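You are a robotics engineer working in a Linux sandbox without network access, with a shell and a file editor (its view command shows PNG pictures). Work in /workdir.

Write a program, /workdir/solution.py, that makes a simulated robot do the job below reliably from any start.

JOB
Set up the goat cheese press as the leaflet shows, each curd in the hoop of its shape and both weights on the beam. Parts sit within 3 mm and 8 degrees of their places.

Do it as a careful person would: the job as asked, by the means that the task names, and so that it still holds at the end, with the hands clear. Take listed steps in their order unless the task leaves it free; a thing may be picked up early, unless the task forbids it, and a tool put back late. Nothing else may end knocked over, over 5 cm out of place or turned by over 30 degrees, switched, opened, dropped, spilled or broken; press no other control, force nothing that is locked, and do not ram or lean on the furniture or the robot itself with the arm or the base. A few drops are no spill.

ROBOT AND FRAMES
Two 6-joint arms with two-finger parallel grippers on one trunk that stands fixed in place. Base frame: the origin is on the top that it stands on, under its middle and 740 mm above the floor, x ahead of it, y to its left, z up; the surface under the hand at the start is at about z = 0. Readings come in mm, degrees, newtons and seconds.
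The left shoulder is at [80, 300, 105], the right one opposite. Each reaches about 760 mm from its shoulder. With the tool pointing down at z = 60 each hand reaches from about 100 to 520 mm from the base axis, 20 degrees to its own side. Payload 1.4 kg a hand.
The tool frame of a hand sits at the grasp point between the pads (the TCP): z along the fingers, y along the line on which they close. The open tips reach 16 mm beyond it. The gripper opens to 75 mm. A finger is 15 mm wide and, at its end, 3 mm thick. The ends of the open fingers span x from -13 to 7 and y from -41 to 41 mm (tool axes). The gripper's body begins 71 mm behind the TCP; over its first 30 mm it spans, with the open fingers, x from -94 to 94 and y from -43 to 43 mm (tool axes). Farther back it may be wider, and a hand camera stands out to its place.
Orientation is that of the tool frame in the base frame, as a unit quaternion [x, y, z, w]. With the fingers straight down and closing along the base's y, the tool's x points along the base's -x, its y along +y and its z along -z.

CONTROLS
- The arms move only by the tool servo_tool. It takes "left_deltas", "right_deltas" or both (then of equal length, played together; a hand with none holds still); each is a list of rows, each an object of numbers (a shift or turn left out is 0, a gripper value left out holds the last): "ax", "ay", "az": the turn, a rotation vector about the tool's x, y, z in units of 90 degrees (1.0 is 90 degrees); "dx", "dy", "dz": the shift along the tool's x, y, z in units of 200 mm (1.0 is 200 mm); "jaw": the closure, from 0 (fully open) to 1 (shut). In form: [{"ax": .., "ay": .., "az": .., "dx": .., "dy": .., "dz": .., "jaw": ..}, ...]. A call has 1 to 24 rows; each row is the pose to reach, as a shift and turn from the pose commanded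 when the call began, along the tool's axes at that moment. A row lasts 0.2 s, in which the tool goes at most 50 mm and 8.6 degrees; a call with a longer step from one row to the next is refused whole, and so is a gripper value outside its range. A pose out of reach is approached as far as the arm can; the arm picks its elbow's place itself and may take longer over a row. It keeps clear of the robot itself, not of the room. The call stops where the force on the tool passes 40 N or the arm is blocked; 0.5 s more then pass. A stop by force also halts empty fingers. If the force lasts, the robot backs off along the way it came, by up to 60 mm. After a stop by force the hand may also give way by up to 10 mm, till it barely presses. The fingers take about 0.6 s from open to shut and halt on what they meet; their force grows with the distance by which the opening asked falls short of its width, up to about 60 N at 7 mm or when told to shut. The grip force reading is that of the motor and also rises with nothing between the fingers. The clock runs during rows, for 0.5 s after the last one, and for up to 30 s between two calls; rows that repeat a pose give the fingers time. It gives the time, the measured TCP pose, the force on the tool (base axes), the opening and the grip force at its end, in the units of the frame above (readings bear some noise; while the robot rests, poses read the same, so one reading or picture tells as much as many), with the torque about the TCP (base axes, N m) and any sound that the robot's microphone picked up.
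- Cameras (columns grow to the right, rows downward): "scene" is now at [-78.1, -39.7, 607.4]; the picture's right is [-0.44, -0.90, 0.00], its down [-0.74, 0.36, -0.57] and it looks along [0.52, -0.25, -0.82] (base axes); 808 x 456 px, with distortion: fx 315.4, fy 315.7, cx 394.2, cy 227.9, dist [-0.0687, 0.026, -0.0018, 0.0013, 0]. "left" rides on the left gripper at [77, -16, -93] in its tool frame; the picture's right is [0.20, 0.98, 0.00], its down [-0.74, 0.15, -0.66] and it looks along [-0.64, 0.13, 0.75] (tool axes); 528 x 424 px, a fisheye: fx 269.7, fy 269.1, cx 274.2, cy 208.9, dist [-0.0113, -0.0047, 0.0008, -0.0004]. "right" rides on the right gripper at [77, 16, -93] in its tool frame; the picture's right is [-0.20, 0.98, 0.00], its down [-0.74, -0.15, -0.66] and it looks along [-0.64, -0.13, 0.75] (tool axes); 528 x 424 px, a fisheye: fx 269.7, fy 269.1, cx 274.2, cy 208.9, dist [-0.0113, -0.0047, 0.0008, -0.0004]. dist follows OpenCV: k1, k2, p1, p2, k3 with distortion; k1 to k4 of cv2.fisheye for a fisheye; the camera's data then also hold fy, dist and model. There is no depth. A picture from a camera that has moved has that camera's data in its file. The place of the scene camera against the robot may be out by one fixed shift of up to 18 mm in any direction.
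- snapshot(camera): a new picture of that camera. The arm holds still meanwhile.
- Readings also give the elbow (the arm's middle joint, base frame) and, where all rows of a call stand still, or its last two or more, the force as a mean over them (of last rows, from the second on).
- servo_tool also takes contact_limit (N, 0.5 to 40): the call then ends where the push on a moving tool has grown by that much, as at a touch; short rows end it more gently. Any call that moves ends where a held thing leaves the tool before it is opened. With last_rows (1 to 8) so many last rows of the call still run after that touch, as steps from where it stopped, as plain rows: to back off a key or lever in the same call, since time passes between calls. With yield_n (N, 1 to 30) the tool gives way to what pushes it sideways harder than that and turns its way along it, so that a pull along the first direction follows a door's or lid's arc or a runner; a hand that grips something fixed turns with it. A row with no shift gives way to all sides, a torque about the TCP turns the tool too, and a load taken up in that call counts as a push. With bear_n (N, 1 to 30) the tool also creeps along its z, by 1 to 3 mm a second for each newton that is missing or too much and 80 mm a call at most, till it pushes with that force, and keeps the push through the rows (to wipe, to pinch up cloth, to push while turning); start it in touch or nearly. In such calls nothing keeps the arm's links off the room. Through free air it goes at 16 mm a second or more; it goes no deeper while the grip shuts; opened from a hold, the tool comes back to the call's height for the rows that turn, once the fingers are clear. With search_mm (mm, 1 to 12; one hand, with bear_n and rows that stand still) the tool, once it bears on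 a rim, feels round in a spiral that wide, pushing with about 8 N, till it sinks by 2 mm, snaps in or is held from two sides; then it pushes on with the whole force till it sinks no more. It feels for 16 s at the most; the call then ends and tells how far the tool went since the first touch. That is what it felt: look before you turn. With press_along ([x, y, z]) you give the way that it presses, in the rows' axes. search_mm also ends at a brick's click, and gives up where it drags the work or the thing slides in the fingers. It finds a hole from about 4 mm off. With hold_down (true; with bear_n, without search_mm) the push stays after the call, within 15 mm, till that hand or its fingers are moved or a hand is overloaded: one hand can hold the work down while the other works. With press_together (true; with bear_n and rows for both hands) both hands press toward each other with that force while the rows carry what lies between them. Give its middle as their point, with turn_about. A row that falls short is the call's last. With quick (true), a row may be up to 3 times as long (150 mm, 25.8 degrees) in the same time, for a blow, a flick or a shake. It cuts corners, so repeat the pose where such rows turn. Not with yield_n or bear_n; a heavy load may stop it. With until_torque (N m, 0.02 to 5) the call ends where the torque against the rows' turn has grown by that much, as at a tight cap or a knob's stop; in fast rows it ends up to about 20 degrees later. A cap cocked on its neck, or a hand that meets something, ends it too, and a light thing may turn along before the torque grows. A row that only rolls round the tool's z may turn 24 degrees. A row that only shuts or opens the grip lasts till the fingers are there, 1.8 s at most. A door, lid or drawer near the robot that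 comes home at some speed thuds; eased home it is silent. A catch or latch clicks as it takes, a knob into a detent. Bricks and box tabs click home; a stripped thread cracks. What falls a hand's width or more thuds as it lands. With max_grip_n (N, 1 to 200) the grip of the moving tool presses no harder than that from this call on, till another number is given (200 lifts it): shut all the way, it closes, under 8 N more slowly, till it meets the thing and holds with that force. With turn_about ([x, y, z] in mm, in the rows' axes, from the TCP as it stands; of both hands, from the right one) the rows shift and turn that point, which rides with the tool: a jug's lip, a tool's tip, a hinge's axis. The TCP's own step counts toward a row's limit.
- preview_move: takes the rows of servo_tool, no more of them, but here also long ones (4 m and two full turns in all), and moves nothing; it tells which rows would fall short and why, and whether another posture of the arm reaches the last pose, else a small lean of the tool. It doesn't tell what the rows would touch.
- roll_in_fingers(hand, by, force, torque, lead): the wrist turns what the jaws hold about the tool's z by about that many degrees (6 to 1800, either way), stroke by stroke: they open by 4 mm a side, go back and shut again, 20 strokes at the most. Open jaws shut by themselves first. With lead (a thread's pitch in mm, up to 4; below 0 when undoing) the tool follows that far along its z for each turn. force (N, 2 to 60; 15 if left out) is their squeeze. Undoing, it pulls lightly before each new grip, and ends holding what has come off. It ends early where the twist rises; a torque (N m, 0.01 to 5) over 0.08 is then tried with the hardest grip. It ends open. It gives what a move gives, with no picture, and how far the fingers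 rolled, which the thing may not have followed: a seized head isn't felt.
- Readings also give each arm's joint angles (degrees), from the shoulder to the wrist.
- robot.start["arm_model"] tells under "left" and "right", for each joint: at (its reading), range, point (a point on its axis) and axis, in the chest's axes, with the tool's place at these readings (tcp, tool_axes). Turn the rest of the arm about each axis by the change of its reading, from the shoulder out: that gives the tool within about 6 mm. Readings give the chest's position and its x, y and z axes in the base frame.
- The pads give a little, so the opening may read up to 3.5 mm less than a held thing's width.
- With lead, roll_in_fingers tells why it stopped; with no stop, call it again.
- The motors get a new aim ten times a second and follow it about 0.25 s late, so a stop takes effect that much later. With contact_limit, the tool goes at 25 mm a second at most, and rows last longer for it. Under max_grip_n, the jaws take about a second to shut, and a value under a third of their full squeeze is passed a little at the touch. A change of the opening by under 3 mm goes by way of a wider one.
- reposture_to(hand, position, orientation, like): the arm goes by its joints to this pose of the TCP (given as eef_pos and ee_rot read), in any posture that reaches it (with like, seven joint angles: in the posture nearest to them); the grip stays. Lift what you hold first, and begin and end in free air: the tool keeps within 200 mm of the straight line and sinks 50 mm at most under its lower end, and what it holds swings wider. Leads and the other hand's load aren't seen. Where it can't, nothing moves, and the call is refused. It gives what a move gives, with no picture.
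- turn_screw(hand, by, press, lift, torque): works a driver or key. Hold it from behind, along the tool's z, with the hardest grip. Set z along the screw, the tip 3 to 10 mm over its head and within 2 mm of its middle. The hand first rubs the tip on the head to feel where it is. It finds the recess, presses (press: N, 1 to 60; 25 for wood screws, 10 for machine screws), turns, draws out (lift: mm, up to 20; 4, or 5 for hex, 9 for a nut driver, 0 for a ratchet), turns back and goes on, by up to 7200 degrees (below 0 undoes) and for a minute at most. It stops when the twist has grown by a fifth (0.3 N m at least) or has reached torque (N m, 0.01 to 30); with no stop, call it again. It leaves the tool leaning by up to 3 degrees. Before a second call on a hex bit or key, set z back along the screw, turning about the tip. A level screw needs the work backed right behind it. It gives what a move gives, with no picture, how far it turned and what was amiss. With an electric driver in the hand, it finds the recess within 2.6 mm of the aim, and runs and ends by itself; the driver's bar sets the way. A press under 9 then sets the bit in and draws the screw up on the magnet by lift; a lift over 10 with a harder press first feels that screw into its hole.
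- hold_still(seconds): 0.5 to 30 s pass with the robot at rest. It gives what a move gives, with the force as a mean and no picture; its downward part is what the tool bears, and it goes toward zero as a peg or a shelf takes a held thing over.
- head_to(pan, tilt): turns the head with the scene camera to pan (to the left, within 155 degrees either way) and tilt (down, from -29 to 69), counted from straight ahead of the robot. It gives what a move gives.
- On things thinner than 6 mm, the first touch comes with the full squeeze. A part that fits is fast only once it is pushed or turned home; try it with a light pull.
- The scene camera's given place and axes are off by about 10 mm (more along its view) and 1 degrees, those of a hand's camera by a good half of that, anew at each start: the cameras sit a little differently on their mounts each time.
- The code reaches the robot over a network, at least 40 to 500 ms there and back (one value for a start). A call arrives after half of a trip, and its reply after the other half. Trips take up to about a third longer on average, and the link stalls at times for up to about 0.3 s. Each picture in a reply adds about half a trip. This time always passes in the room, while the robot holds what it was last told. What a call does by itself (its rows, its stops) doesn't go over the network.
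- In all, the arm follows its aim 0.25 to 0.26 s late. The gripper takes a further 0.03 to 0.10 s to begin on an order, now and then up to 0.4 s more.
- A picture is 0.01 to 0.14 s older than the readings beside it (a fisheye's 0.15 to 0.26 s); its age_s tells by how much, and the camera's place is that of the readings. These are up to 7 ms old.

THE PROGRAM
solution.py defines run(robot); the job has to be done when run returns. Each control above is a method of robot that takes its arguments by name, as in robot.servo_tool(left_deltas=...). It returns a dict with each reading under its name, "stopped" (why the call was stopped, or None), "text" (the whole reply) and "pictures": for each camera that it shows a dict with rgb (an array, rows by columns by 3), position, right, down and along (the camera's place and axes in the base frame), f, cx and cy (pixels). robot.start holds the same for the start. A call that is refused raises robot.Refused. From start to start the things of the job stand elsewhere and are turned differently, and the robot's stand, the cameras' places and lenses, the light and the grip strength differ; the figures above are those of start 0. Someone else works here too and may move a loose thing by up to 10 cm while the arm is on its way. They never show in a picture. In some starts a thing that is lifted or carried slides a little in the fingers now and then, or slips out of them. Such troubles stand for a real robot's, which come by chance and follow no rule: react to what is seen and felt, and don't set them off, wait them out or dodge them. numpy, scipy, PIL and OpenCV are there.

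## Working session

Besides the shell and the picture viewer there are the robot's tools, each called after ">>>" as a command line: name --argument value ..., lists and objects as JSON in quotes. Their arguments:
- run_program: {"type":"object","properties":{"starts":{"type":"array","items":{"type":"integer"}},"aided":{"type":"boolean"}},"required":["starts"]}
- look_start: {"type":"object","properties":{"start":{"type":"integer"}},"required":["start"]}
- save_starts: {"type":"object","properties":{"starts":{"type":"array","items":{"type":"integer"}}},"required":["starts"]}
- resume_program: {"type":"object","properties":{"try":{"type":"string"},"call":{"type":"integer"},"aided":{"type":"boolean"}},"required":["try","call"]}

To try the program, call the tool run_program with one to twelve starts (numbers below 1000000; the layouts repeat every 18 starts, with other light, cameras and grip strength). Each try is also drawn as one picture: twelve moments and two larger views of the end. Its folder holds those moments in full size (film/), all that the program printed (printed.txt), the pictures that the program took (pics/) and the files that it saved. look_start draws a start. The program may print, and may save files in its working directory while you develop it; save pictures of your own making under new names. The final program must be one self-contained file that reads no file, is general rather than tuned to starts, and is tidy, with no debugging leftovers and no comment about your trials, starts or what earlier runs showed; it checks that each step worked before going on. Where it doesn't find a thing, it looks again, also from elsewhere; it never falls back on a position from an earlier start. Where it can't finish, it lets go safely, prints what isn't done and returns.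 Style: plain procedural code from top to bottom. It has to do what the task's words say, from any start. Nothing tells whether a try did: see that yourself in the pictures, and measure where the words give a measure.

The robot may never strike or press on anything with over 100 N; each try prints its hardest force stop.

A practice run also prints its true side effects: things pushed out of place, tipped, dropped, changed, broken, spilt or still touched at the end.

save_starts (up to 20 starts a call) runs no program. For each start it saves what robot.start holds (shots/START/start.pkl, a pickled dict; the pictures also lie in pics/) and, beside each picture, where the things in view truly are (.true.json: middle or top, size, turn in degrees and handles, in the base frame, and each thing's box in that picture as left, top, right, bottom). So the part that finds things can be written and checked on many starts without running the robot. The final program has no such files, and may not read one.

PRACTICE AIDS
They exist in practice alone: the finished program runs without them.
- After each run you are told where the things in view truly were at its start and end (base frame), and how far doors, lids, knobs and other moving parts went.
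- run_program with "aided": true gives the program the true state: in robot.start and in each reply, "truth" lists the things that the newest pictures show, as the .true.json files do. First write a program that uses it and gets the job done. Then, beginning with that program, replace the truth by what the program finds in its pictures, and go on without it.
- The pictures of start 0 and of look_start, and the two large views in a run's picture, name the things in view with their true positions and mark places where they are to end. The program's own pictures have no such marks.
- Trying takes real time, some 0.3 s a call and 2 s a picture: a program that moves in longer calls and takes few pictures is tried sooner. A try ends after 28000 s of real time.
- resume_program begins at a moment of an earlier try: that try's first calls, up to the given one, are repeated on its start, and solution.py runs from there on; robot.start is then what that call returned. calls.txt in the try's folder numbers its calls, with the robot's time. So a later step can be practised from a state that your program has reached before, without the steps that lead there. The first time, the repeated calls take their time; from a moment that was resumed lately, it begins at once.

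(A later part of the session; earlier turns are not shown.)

```bash
cd /workdir; ls; ls dev; wc -l dev/p*.py solution.py
```

```text
dev
old2
old3
pics
runs
shots
solution.py
start0
v
__pycache__
ba.py
ba0.pkl
ba1.pkl
ba2.py
ba3.pkl
ba3.py
bias.py
bias2.py
build.py
col.py
curdcases.pkl
d1.py
d2.py
d3.py
dbg.py
e1.py
e2.py
e3.py
e4.py
e5.py
ed.py
err.py
fing.py
kin.py
lg.sh
lib0.py
lint.py
lk.py
meas19.py
meas20.py
moved.py
old1
p1_geom.py
p2_see.py
p3_plan.py
p4_job.py
rect.py
rep.sh
show.py
stub.py
stub_cheat.py
stub_redo.py
t_board.py
t_board2.py
t_carry.py
t_curd.py
t_ends.py
t_far.py
t_leaf.py
t_leaf2.py
t_leaf3.py
t_lg.py
t_look.py
t_plan.py
t_replay.py
t_search.py
t_seat.py
t_see.py
t_tray.py
t_way.py
tails.py
tray_b.py
tri.py
vis0.py
vis1.py
w32.pkl
z2.py
zoom.py
   429 dev/p1_geom.py
   502 dev/p2_see.py
   303 dev/p3_plan.py
   616 dev/p4_job.py
  1847 solution.py
  3697 total
```

```bash
cd /workdir/dev; cat p4_job.py
```

```text
from p3_plan import *


# ---------------------------------------------------------------- moving and looking

def read_pose(reply, hand='right'):
    return pose(Rotation.from_quat(reply[hand + '_ee_rot']).as_matrix(), reply[hand + '_eef_pos'])


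def note_reading(W, reading):
    """Takes in a new reading. The play in the joints is forgotten as the arm moves."""
    moved = step_of(inverse(W['reading']) @ reading)
    keep = np.exp(-np.linalg.norm(moved[:3]) / 60 - np.linalg.norm(moved[3:]) / (15 * DEG) - 0.05)
    W['cov'][PLAY, :] *= keep
    W['cov'][:, PLAY] *= keep
    W.update(shaken(W, PLAY, PLAY_SPREAD * (1 + 2 * W['load']) * np.sqrt(1 - keep ** 2)),
             play=W['play'] * keep, reading=reading)


def row_to(start, goal):
    step = step_of(inverse(start) @ goal) / np.repeat([200, 90 * DEG], 3)
    return dict(zip(('dx', 'dy', 'dz', 'ax', 'ay', 'az'), step.tolist()))


def servo(W, rows, **options):
    """One call of the right arm. Gives why it was stopped, if it was."""
    try:
        reply = W['robot'].servo_tool(right_deltas=rows, **options)
    except W['robot'].Refused as refusal:
        return str(refusal)
    note_reading(W, read_pose(reply))
    W['opening'], W['force'] = reply['right_opening'], np.array(reply['right_force'])
    return reply['stopped']


def set_jaws(W, opening, squeeze=200):
    return servo(W, [{'jaw': float(np.clip(1 - opening / 75, 0, 1))}] * 2, max_grip_n=squeeze)


def drive(W, tools, paces, **options):
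    """Moves through true tool poses from the present one on, at so many mm a row. Gives why it was stopped."""
    q = joints_to_read(W, tools)[0]
    q[0] = joints_for(W['arm'], W['reading'])[0]
    readings = forward(W['arm'], q)[0]
    steps = step_of(inverse(readings[:-1]) @ readings[1:])
    lengths = np.maximum(np.linalg.norm(steps[:, :3], axis=1), np.linalg.norm(steps[:, 3:], axis=1) * 5.5 / DEG)
    gone = np.cumsum(lengths) - lengths / 2
    paces = np.minimum(np.broadcast_to(paces, len(q))[1:], 7 + 0.7 * np.minimum(gone, lengths.sum() - gone))
    times = np.r_[0, np.cumsum(lengths / paces + 1e-6)]
    ticks = np.linspace(0, times[-1], int(np.ceil(times[-1])) + 1)[1:]
    goals = forward(W['arm'], np.stack([np.interp(np.r_[ticks, ticks[-1]], times, joint) for joint in q.T], -1))[0]
    start = readings[0]
    for some in np.array_split(goals, (len(goals) - 1) // 24 + 1):
        stopped, start = servo(W, [row_to(start, goal) for goal in some], **options), some[-1]
        if stopped or np.linalg.norm((W['reading'] - start)[:3, 3]) > 20:
            return stopped or 'fell short'
    return None


def glide(W, goal, pace=10, **options):
    """Moves in a straight line, leaning only where the arm's reach asks for it."""
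    start = tool_pose(W)
    step = step_of(inverse(start) @ goal)
    shares = np.linspace(0, 1, int(np.linalg.norm(step[:3]) / 6) + 2)
    return drive(W, leaned_to_reach(W, start @ nudge(shares[:, None] * step), 0.9 * DEG)[0], pace, **options)


def miss(W, goal):
    """How far the tool is from a pose, in mm at a finger's length."""
    step = step_of(inverse(goal) @ tool_pose(W))
    return max(np.linalg.norm(step[:3]), np.linalg.norm(step[3:]) * 60)


def settle(W, goal, within=0.6):
    """Glides to a pose and makes up for what the soft joints leave of the way, more gently once they overshoot."""
    gain, last = 1.0, np.zeros(6)
    for _ in range(4):
        if miss(W, goal) < within:
            break
        step = step_of(inverse(tool_pose(W)) @ goal)
        gain *= 0.6 if step[:3] @ last[:3] < -0.3 * last[:3] @ last[:3] else 1
        stopped, last = glide(W, tool_pose(W) @ nudge(gain * step)), step
        if stopped:
            return stopped
    return None


def travel(W, goal):
    """Goes to a pose by a free way. Gives what kept it from that, if anything."""
    for _ in range(2):
        tools = plan_way(W, goal, W['opening'])
        if tools is None:
            return 'no free way'
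        gaps = clearance(W, tools, W['opening'], load=load_points(W))
        ways = unit(np.diff(tools[:, :3, 3], axis=0))
        bends = np.r_[0, np.linalg.norm(np.diff(ways, axis=0), axis=1), 0]
        bends = np.convolve(np.minimum(bends, 1), [0.3, 0.7, 1, 0.7, 0.3])[2:-2]
        paces = np.clip(gaps * 1.1, 12, 26) if W['held'] else np.clip(gaps * 1.6, 12, 34)
        stopped = drive(W, tools, paces / (1 + 1.5 * np.minimum(bends, 1)))
        if stopped != 'fell short':
            break
    return stopped


def take_view(W):
    view = view_of(W['robot'].snapshot(camera='right')['pictures']['right'])
    note_reading(W, view['given'] @ inverse(W['given mount']))
    return view


def check_tray_ends(W, view):
    """Only its rings tell the tray's ends apart, so each picture adds its vote on which way round it lies."""
    both = [match_part(with_part(W, 'tray', W['poses']['tray'] @ upright(0, 0, 0, yaw), LEANING / 20), view, 'tray')
            for yaw in (0, np.pi)]
    if None not in both:
        W['tray votes'] += both[0]['support'] - both[1]['support']
        if W['tray votes'] < 0:
            W.update({**both[1]['state'], 'tray votes': -W['tray votes']})


def seek_parts(W, view):
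    """Seeks missing parts, first where they were and then all over the picture. Gives those that it finds."""
    wanted = [name for name in NAMES if not is_known(W, name)]
    old = W['poses']
    for name in set(wanted) & set(old) - W['dropped']:
        match = match_part(with_part(W, name, old[name], spread([3, 3, 0.5], [0.5, 0.5, 3])), view, name)
        if convincing(match) and match['support'] > SURE_FIT and match['share'] > 0.4:
            W.update(match['state'])
    for _ in range(2):
        left = [name for name in wanted if not is_known(W, name)]
        W.update(find_parts(W, view, left) if left else {})
        if not any(is_known(W, name) for name in left):
            break
    found = {name for name in wanted if is_known(W, name)}
    if 'tray' in found:
        W['tray votes'] = 0.0
    if 'base' in found and 'base' in old:
        shift = nearest_alike('base', W['poses']['base'], old['base']) @ inverse(old['base'])
        for name in W['seated']:
            W.update(with_part(W, name, shift @ old[name], spread([2, 2, 0.3], [0.3, 0.3, 2])))
    for name, T in old.items() if 'board' in found else ():
        if kind_of(name) == 'curd' and name != W['held'] and T[2, 3] < 3 < floor_under(W, name, T[None, :2, 3])[0]:
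            W.update(with_part(W, name, raised(T, BOARD_TOP), FREE * [0.15, 0.15, 1, 1, 1, 0.2]))
    return found


def match_anew(W, view, name, match):
    """Gives a part that didn't fit more freedom. Tells whether it is matched now."""
    if name == W['held']:
        looser = slid(W, 5, 7)
    elif name in W['seated']:
        looser = shaken(W, SLOTS[name], spread([1.5, 1.5, 2], 3))
    else:
        looser = shaken(W, SLOTS[name], spread([6, 6, 0], [0, 0, 8]))
    again = match_part(looser, view, name)
    if convincing(again) and (again['support'] > SURE_FIT or again['support'] > match['support'] + 0.15):
        W.update(again['state'])
        return True
    # Half of a held curd's edges may be too faint to show. It is enough that no other pose fits better.
    if name == W['held'] and kind_of(name) == 'curd' and again is not None:
        match = match_part(W, view, name)
        if match is not None and match['support'] > max(0.48, again['support'] - 0.08) and match['surprise'] < 10:
            W.update(match['state'])
            return True
    return False


def look(W):
    """Takes a picture, brings all that it shows up to date and seeks the parts that are missing.

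    Gives the names of the parts that were matched."""
    view = take_view(W)
    state, matches = follow_parts(W, view)
    standing = [convincing(match) for name, match in matches.items() if match and name != W['held']]
    if sum(standing) < len(standing) / 2:
        other = follow_parts(shaken(W, PLAY, spread(4, 1.2)), view)
        if sum(map(convincing, other[1].values())) > sum(map(convincing, matches.values())) + 1:
            state, matches = other
    W.update(state)
    matched = {name for name, match in matches.items() if convincing(match)}
    for name, match in matches.items():
        if name in matched or match is None or name == 'leaflet':
            continue
        steep = unit(camera_pose(W)[:3, 3] - part_pose(W, name)[:3, 3])[2] > 0.5
        if match_anew(W, view, name, match):
            matched.add(name)
        elif match['support'] < 0.5 and match['share'] > 0.55 and steep and name not in W['seated'] | {W['held']}:
            W['missing'] = W['missing'] | {name}
    matched |= seek_parts(W, view)
    if 'tray' in matched - W['seated'] - {W['held']}:
        check_tray_ends(W, view)
    return matched


# Where the hand stands to look over the table: radius, bearing, height and its heading from straight out.
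LOOKOUTS = [(300, 0, 205, 0), (290, 42, 205, 0), (210, 62, 195, -20), (200, 20, 195, 75), (200, -20, 195, -75),
            (210, -62, 195, 20), (330, -48, 205, 0), (380, -20, 205, 20), (380, 35, 205, -20), (300, 70, 205, -60),
            (300, -70, 205, 60), (180, 0, 190, 0)]


def lookout(W, place):
    radius, bearing, height, heading = place
    tools = from_polar(W, np.array([[radius, bearing * DEG, height, heading * DEG, 0, 0]]))
    return leaned_to_reach(W, tools, 5 * DEG)[0][0]


def search(W, names):
    """Looks from place to place till all the named parts are found. Tells whether they are."""
    places = LOOKOUTS
    if len(names) == 1 and names[0] in W['poses']:
        places = sorted(places, key=lambda place: np.linalg.norm(
            carry(lookout(W, place), np.array([[-60, 0, 160]]))[0, :2] - W['poses'][names[0]][:2, 3]))
    for place in places:
        if all(is_known(W, name) for name in names):
            break
        if not travel(W, lookout(W, place)):
            look(W)
    return all(is_known(W, name) for name in names)


def start_up(robot):
    """Parks the left arm, finds how the camera sits on the right hand and raises that hand."""
    start = robot.start
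    view = view_of(start['pictures']['right'])
    deviations = np.r_[CAL_SPREAD, PLAY_SPREAD, np.zeros(6 * len(NAMES))]
    W = dict(robot=robot, arm=read_arm(start), reading=read_pose(start), opening=start['right_opening'],
             cal=CAL_MEAN, play=np.zeros(6), cov=np.diag(deviations ** 2), load=0.0,
             poses={}, missing=set(), dropped=set(), seated=set(), failed=[], held=None)
    W['tray votes'] = 0.0
    W['given mount'] = inverse(W['reading']) @ view['given']
    W['mount'], support = fit_mount(W, view)

    left = read_pose(start, 'left')
    step = step_of(inverse(left) @ hand_pose(np.array([340, 320, 240]), 0.0, 25 * DEG))
    count = int(max(np.linalg.norm(step[:3]) / 25, np.linalg.norm(step[3:]) / (5 * DEG))) + 1
    robot.servo_tool(left_deltas=[row_to(np.eye(4), nudge(step * (i + 1) / count)) for i in range(count)])

    here = polar(W, tool_pose(W))
    glide(W, lookout(W, (here[0], here[1] / DEG, 205, here[3] / DEG)), 20)
    mount, other = fit_mount(W, take_view(W))
    W['mount'] = mount if other > support else W['mount']
    return W


# ---------------------------------------------------------------- the seats

PLATE_TOP, HOOP_FOOT, HOOP_HEIGHT, CURD_HEIGHT, FOLLOWER_HEIGHT = 15.0, 7.0, 50.0, 30.0, 40.0
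STACK = {'plate': 0.0, 'hoop': HOOP_FOOT, 'curd': PLATE_TOP, 'follower': PLATE_TOP + CURD_HEIGHT}
BEAM_FOOT = SLAB_TOP + TRAY_FLOOR + STACK['follower'] + FOLLOWER_HEIGHT


def nearest_alike(name, goal, T):
    """Of the poses that look like goal, the one that is turned least from T."""
    period = MODELS[name]['symmetry']
    twist = yaw_of(T) - yaw_of(goal)
    return goal @ upright(0, 0, 0, twist - wrap(twist, period) if period else twist)


def level(T):
    return upright(*T[:3, 3], yaw_of(T))


def seat_of(W, name):
    """The pose in which a part belongs: in the part that holds it, as near its place on the base as that allows."""
    kind, base = kind_of(name), level(W['poses']['base'])
    tray = base @ upright(0, 0, SLAB_TOP, 0 if base[1, 0] < 0 else np.pi)
    if kind == 'tray':
        return tray
    if kind == 'beam':
        return base @ upright(0, 0, BEAM_FOOT)
    if kind == 'weight':
        along = PEG_PLACE * (1 if name.startswith('first') else -1)
        peg, place = (T @ upright(along * np.sign(T[1, 0]), 0, 16) for T in (level(W['poses']['beam']), base))
        return upright(*(peg[:2, 3] + np.clip((place - peg)[:2, 3] / 2, -0.5, 0.5)), peg[2, 3])
    shape, period = name.split()[0], MODELS[name]['symmetry']
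    ring = upright(RING_PLACES[shape], 0, TRAY_FLOOR + STACK[kind])
    place = nearest_alike('base', tray, W['poses']['tray']) @ ring
    if kind == 'plate':
        holder = W['poses']['tray'] @ ring
    else:
        holder = W['poses'][shape + (' plate' if kind == 'hoop' else ' hoop')]
    off = (place[:2, 3] - holder[:2, 3]) / 2
    off *= min(1, (0.4 if kind == 'plate' else 0.7) / (np.linalg.norm(off) + 1e-9))
    twist = wrap(yaw_of(holder) - yaw_of(place), period) if period else 0
    return upright(*(holder[:2, 3] + off), place[2, 3], yaw_of(place) + twist)


def seat_error(W, name):
    """How far a part is from its seat: sideways and in height (mm), in tilt and in turn (degrees)."""
    T, seat, period = part_pose(W, name), seat_of(W, name), MODELS[name]['symmetry']
    return np.array([np.linalg.norm(T[:2, 3] - seat[:2, 3]), T[2, 3] - seat[2, 3], tilt_of(T) / DEG,
                     wrap(yaw_of(T) - yaw_of(seat), period) / DEG if period else 0])


def is_seated(W, name):
    limits = {'plate': (2.2, 2.2, 3.5, 6.5), 'curd': (3.2, 3.5, 7, 8), 'weight': (2.2, 2.2, 3, 6.5)}
    return (np.abs(seat_error(W, name)) < limits.get(kind_of(name), (2.8, 2.2, 3, 6.5))).all()


def letting_go_pose(W, name, in_hand):
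    """The seat, with two allowances.

    The tray settles toward the rim by which it hangs. The fingertips round a curd stay over the hoop's rim."""
    seat, tips = seat_of(W, name), carry(inverse(in_hand), FINGERTIPS)
    if name == 'tray':
        return seat @ upright(0, -0.5 * np.sign(tips[0, 1]), 0)
    if kind_of(name) == 'curd':
        return raised(seat, HOOP_FOOT + HOOP_HEIGHT + 3 - STACK['curd'] - tips[:, 2].min())
    return seat


def seat_goals(W, name, in_hand=None):
    """All poses in which a part may be let go over its seat."""
    in_hand = inverse(grasps_of(name)[0][4]) if in_hand is None else in_hand
    goal = letting_go_pose(W, name, in_hand)
    return turned_alike(name, goal)


def resting_goals(W, name):
    """Free places within easy reach where a part can be put down to be taken up anew."""
    here, radius = part_pose(W, name)[:2, 3], MODELS[name]['radius']
    spots = []
    if kind_of(name) == 'curd' and is_known(W, 'board'):
        spots = carry(W['poses']['board'], np.array([(x, 0, BOARD_TOP) for x in (-80, 0, 80)]))
        gaps = gaps_to_things(W, spots + UP * 15, np.zeros(3), [name, 'board'], 9)
        spots = list(spots[(gaps > radius + 20) & (np.linalg.norm(spots[:, :2] - here, axis=1) > 40)])
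    table = W['arm']['foot'] + [(r * np.cos(a), r * np.sin(a), 0)
                                for r in range(170, 440, 30) for a in np.arange(-72, 66, 6) * DEG]
    table = table[gaps_to_things(W, table + UP * 12, np.zeros(len(table)), [name], 99) > min(radius + 14, 44)]
    spots += list(table[np.argsort(np.linalg.norm(table[:, :2] - here, axis=1))][:24:3])
    goals = np.array([upright(*spot, yaw) for spot in spots for yaw in np.arange(12) * 30 * DEG] + [W['origin']])
    skin = carry(goals, MODELS[name]['skin'][::2] + UP * 6).reshape(-1, 3)
    from_arm = np.hypot(*(skin - W['arm']['foot']).T[:2]) - 70
    gaps = np.minimum(gaps_to_things(W, skin, np.zeros(len(skin)), [name], 9), from_arm)
    return goals[np.r_[gaps.reshape(len(goals), -1).min(1)[:-1] > 8, True]]


# ---------------------------------------------------------------- taking and setting down

def release(W, gap, floor, deviations):
    """Opens the fingers a little; the part that they held now stands by itself on a floor."""
    name = W['held']
    T = part_pose(W, name)
    W.update(with_part(W, name, upright(*T[:2, 3], floor, yaw_of(T)), deviations), held=None, load=0.0)
    set_jaws(W, W['width'] + 2 * gap)


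def lose(W):
    """The part has left the fingers and has to be found again."""
    name = W['held']
    release(W, 5, 0, FREE)
    W['missing'], W['dropped'] = W['missing'] | {name}, W['dropped'] | {name}


def still_held(W):
    return W['opening'] > max(W['width'] - max(2.5, W['width'] / 4), 1)


def hover_over(W, name):
    """Brings the open fingers over a part. Gives the grasp in the part's frame and its width, or None.

    The part has to show where it is taken to be, from there or else from above."""
    gap, depth = GRIPS[kind_of(name)][2::2]
    seen = False
    for _ in range(4):
        W['origin'] = planned = W['poses'][name]
        chosen = choose_grasp(W, name, seat_goals(W, name), depth) or choose_grasp(W, name, resting_goals(W, name), 0)
        if chosen is None:
            return None
        if abs(W['opening'] - min(chosen[1] + 2 * gap, 75)) > 2:
            set_jaws(W, chosen[1] + 2 * gap)
        stopped = travel(W, backed_off(planned @ chosen[0], HOVER))
        if stopped:
            W['failed'].append(planned @ chosen[0])
        seen |= name in look(W)
        if not is_known(W, name):
            return None
        if not seen and not stopped:
            seen = look_down_on(W, name)
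            if not seen:
                return None
            continue
        moved = step_of(inverse(planned) @ W['poses'][name])
        if MODELS[name]['symmetry'] == 0:
            W['poses'][name], moved[5] = W['poses'][name] @ upright(0, 0, 0, -moved[5]), 0
        if not stopped and np.linalg.norm(moved[:3]) < 9 and np.linalg.norm(moved[3:]) < 6 * DEG:
            return chosen
    return None


def close_on(W, name, grasp, width):
    """Goes down round a part and shuts the fingers. Tells whether they hold it as planned.

    A plate is held by its boss: the fingers close in part above its flange and then come down on it."""
    squeeze, above = GRIPS[kind_of(name)][1], 3 * (kind_of(name) == 'plate')
    settle(W, backed_off(W['poses'][name] @ grasp, HOVER), 2.5)
    planned = W['poses'][name] @ grasp
    if glide(W, backed_off(planned, 3 + above), contact_limit=18):
        return False
    look(W)
    goal = W['poses'][name] @ grasp
    if not is_known(W, name) or miss(W, goal) > 12 + above:
        return False
    if settle(W, lifted(goal, above), 0.7) or miss(W, lifted(goal, above)) > 3:
        return False
    if above:
        set_jaws(W, width + 4)
        glide(W, goal)
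    in_hand = inverse(tool_pose(W)) @ W['poses'][name]
    opening = W['opening']
    set_jaws(W, 0, squeeze)
    if not max(width - 5, 1) < W['opening'] < width + 3:
        set_jaws(W, opening)
        W.update(shaken(W, SLOTS[name], spread([3, 3, 0], [0, 0, 6])))
        return False
    in_hand[1, 3] = inverse(grasp)[1, 3]
    W.update(with_part(W, name, in_hand, spread(0.3, [0.5, 0.5, 2])), held=name, load=MODELS[name]['mass'],
             width=W['opening'])
    W.update(slid(W, 1.2, 2))
    return True


def pick_up(W, name):
    """Takes a part and lifts it a little. Tells whether it is in the hand."""
    chosen = hover_over(W, name)
    if chosen is None:
        return False
    if not close_on(W, name, *chosen):
        W['failed'].append(W['poses'][name] @ chosen[0])
        withdraw(W)
        return False
    W['dropped'] = W['dropped'] - {name}
    on_press = part_pose(W, name)[2, 3] > SLAB_TOP - 3
    glide(W, lifted(tool_pose(W), GRIPS[kind_of(name)][4] + 8) if on_press else backed_off(tool_pose(W), 14))
    look(W)
    return True


def tool_for(W, goal):
    """The tool pose that gives the held part a pose, leaned a little where that is out of reach."""
    in_hand = W['poses'][W['held']]
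    axis = goal[:3, 0] if W['held'] == 'beam' else None
    return leaned_to_reach(W, (goal @ inverse(in_hand))[None], 1.0 * DEG, in_hand[:3, 3], axis)[0][0]


def over_seat(W, name, planned, height):
    return raised(nearest_alike(name, letting_go_pose(W, name, W['poses'][name]), planned), height)


def line_up(W, name, planned, height):
    """Looks and corrects till the held part hangs right over its seat. Tells whether both were seen so."""
    W.update(slid(W, 1, 2))
    seen = set()
    for turns_left in range(5, -1, -1):
        seen |= look(W)
        near_enough = 1.2 - 0.12 * turns_left
        goal = over_seat(W, name, planned, height)
        off = part_pose(W, name)[:3, 3] - goal[:3, 3]
        aside, away = np.hypot(*off[:2]), miss(W, tool_for(W, goal))
        if (aside < near_enough and away < 2.5 * near_enough) or not turns_left:
            break
        if not still_held(W) or away > 45 or clearance(W, tool_for(W, goal)[None], W['opening'])[0] < -3:
            return False
        if aside > 5:
            settle(W, tool_for(W, raised(goal, max(off[2], 7))), 2)
        settle(W, tool_for(W, goal), 0.4)
    return aside < 2 and away < 5 and name in seen and bool(seen & (W['seated'] | {'base'}))


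def let_down(W, name, planned, top, bottom):
    """Lowers the held part between two heights over its seat. Gives why it was stopped, if it was."""
    heights = np.linspace(top, bottom, int((top - bottom) / 4) + 1)
    return drive(W, np.array([tool_for(W, over_seat(W, name, planned, h)) for h in heights]), 5, contact_limit=18)


def set_in_seat(W, name):
    """Carries the held part to its seat, lowers it and lets go. Tells whether it came to that.

    A peg leaves its weight much play, so that is lined up once more just over the beam."""
    gap, depth = GRIPS[kind_of(name)][3:]
    goals = seat_goals(W, name, W['poses'][name])
    scores = ease_of_setting(W, name, goals @ inverse(W['poses'][name]), depth, W['width'])
    planned = goals[scores.argmax()]
    if scores.max() < 0:
        return False
    arrived = not travel(W, tool_for(W, raised(planned, depth + 10)))
    for _ in range(3 * arrived):
        if not line_up(W, name, planned, depth + 3):
            break
        if kind_of(name) != 'weight':
            let_down(W, name, planned, depth + 3, -1)
        elif not let_down(W, name, planned, depth + 3, 4):
            line_up(W, name, planned, 4)
            let_down(W, name, planned, 4, -1)
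        W.update(shaken(W, PLAY, spread(1.5, 0.5)))
        look(W)
        if not still_held(W):
            break
        if part_pose(W, name)[2, 3] - over_seat(W, name, planned, 0)[2, 3] < 2.4:
            release(W, gap, seat_of(W, name)[2, 3], spread([1.2, 1.2, 0.3], [0.4, 0.4, 2]))
            return True
        glide(W, tool_for(W, over_seat(W, name, planned, depth + 8)))
    if still_held(W):
        W['failed'].append(planned @ inverse(W['poses'][name]))
    return False


def set_aside(W, name):
    """Puts the held part down on a free place, or where it is if there is no way to one."""
    goals = resting_goals(W, name)
    scores = ease_of_setting(W, name, goals @ inverse(W['poses'][name]), 8, W['width'])
    scores -= np.linalg.norm(goals[:, :2, 3] - W['arm']['foot'][:2], axis=1) / 60
    for goal in goals[np.argsort(-scores)[:12:2]]:
        if not still_held(W) or not travel(W, tool_for(W, raised(goal, 16))):
            break
    else:
        goal = level(part_pose(W, name))
        goal[2, 3] = ground_height(W, goal[None, :2, 3])[0]
    look(W)
    if still_held(W):
        glide(W, tool_for(W, raised(goal, -0.5)), 5, contact_limit=18)
        release(W, GRIPS[kind_of(name)][2], goal[2, 3], FREE * [0.04, 0.04, 1, 1, 1, 0.2])


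def withdraw(W):
    """Draws the open fingers back from a part."""
    tool = tool_pose(W)
    ways = [np.array([move(tool, height) for height in (10, 20, 30, 42)]) for move in (backed_off, lifted)]
    goal = max(ways, key=lambda way: clearance(W, leaned_to_reach(W, way)[0], W['opening'])[1:].min())[-1]
    if glide(W, goal, 12):
        glide(W, goal, 8)


def look_down_on(W, name, nearest=165):
    """Takes a picture from over a part. Tells whether the part is matched in it."""
    travel(W, viewpoint(W, carry(W['poses'][name], UP[None] * MODELS[name]['height'])[0], nearest))
    return name in look(W)


def inspect(W, name):
    """Looks at a part that should be in its seat, if need be twice, and tells whether it is."""
    W['seated'].add(name)
    seen = False
    for nearest in (165, 215):
        if look_down_on(W, name, nearest):
            seen = True
            if is_seated(W, name):
                return True
        W.update(shaken(W, SLOTS[name], spread([1.5, 1.5, 1.5], 2)))
    W['seated'].remove(name)
    if not seen:
        W['missing'], W['dropped'] = W['missing'] | {name}, W['dropped'] | {name}
    return False


def uncovered(W):
    """The seated parts on which no other one sits."""
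    seated = [name for name in STEPS if name in W['seated']]
    if 'beam' in seated:
        return [name for name in seated if kind_of(name) in ('beam', 'weight')]
    tops = {name.split()[0]: name for name in seated if name != 'tray'}
    return list(tops.values()) or seated


def put_in_place(W, name):
    """One try at bringing a part to its seat. Gives what went wrong, if anything."""
    if not search(W, [name]):
        return 'not found'
    if not search(W, ['base']):
        return 'the base was not found'
    if is_seated(W, name) and inspect(W, name):
        return None
    if not is_known(W, name) or not pick_up(W, name):
        if is_known(W, name) and not look_down_on(W, name):
            W['missing'] = W['missing'] | {name}
        return 'not taken up' if is_known(W, name) else 'no longer where it was seen'
    placed = still_held(W) and set_in_seat(W, name)
    if W['held'] and still_held(W):
        set_aside(W, name)
    slipped = W['held'] is not None
    if slipped:
        lose(W)
    withdraw(W)
    if placed and inspect(W, name):
        return None
    look(W)
    if not slipped:
        return 'not right in its seat' if placed else 'put down to be taken anew'
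    if np.linalg.norm((W['poses'][name] - W['poses']['base'])[:2, 3]) < 200:
        for other in uncovered(W):
            inspect(W, other)
    return 'slipped out of the fingers'


STEPS = (['tray'] + [f'{shape} {kind}' for kind in STACK for shape in ('square', 'round', 'oval')]
         + ['beam', 'first weight', 'second weight'])
TRIES = 7


def run(robot):
    W = start_up(robot)
    search(W, NAMES)
    tried, left = [], STEPS
    while left and tried.count(left[0]) < TRIES:
        tried.append(left[0])
        trouble = put_in_place(W, left[0])
        if trouble:
            print(f'{left[0]}: {trouble}')
        elif len(left) == 1:
            for name in uncovered(W):
                if not is_seated(W, name):
                    inspect(W, name)
        left = [name for name in STEPS if name not in W['seated']]
    travel(W, lookout(W, LOOKOUTS[1]))
    if left:
        print('Not done:', ', '.join(left))
```

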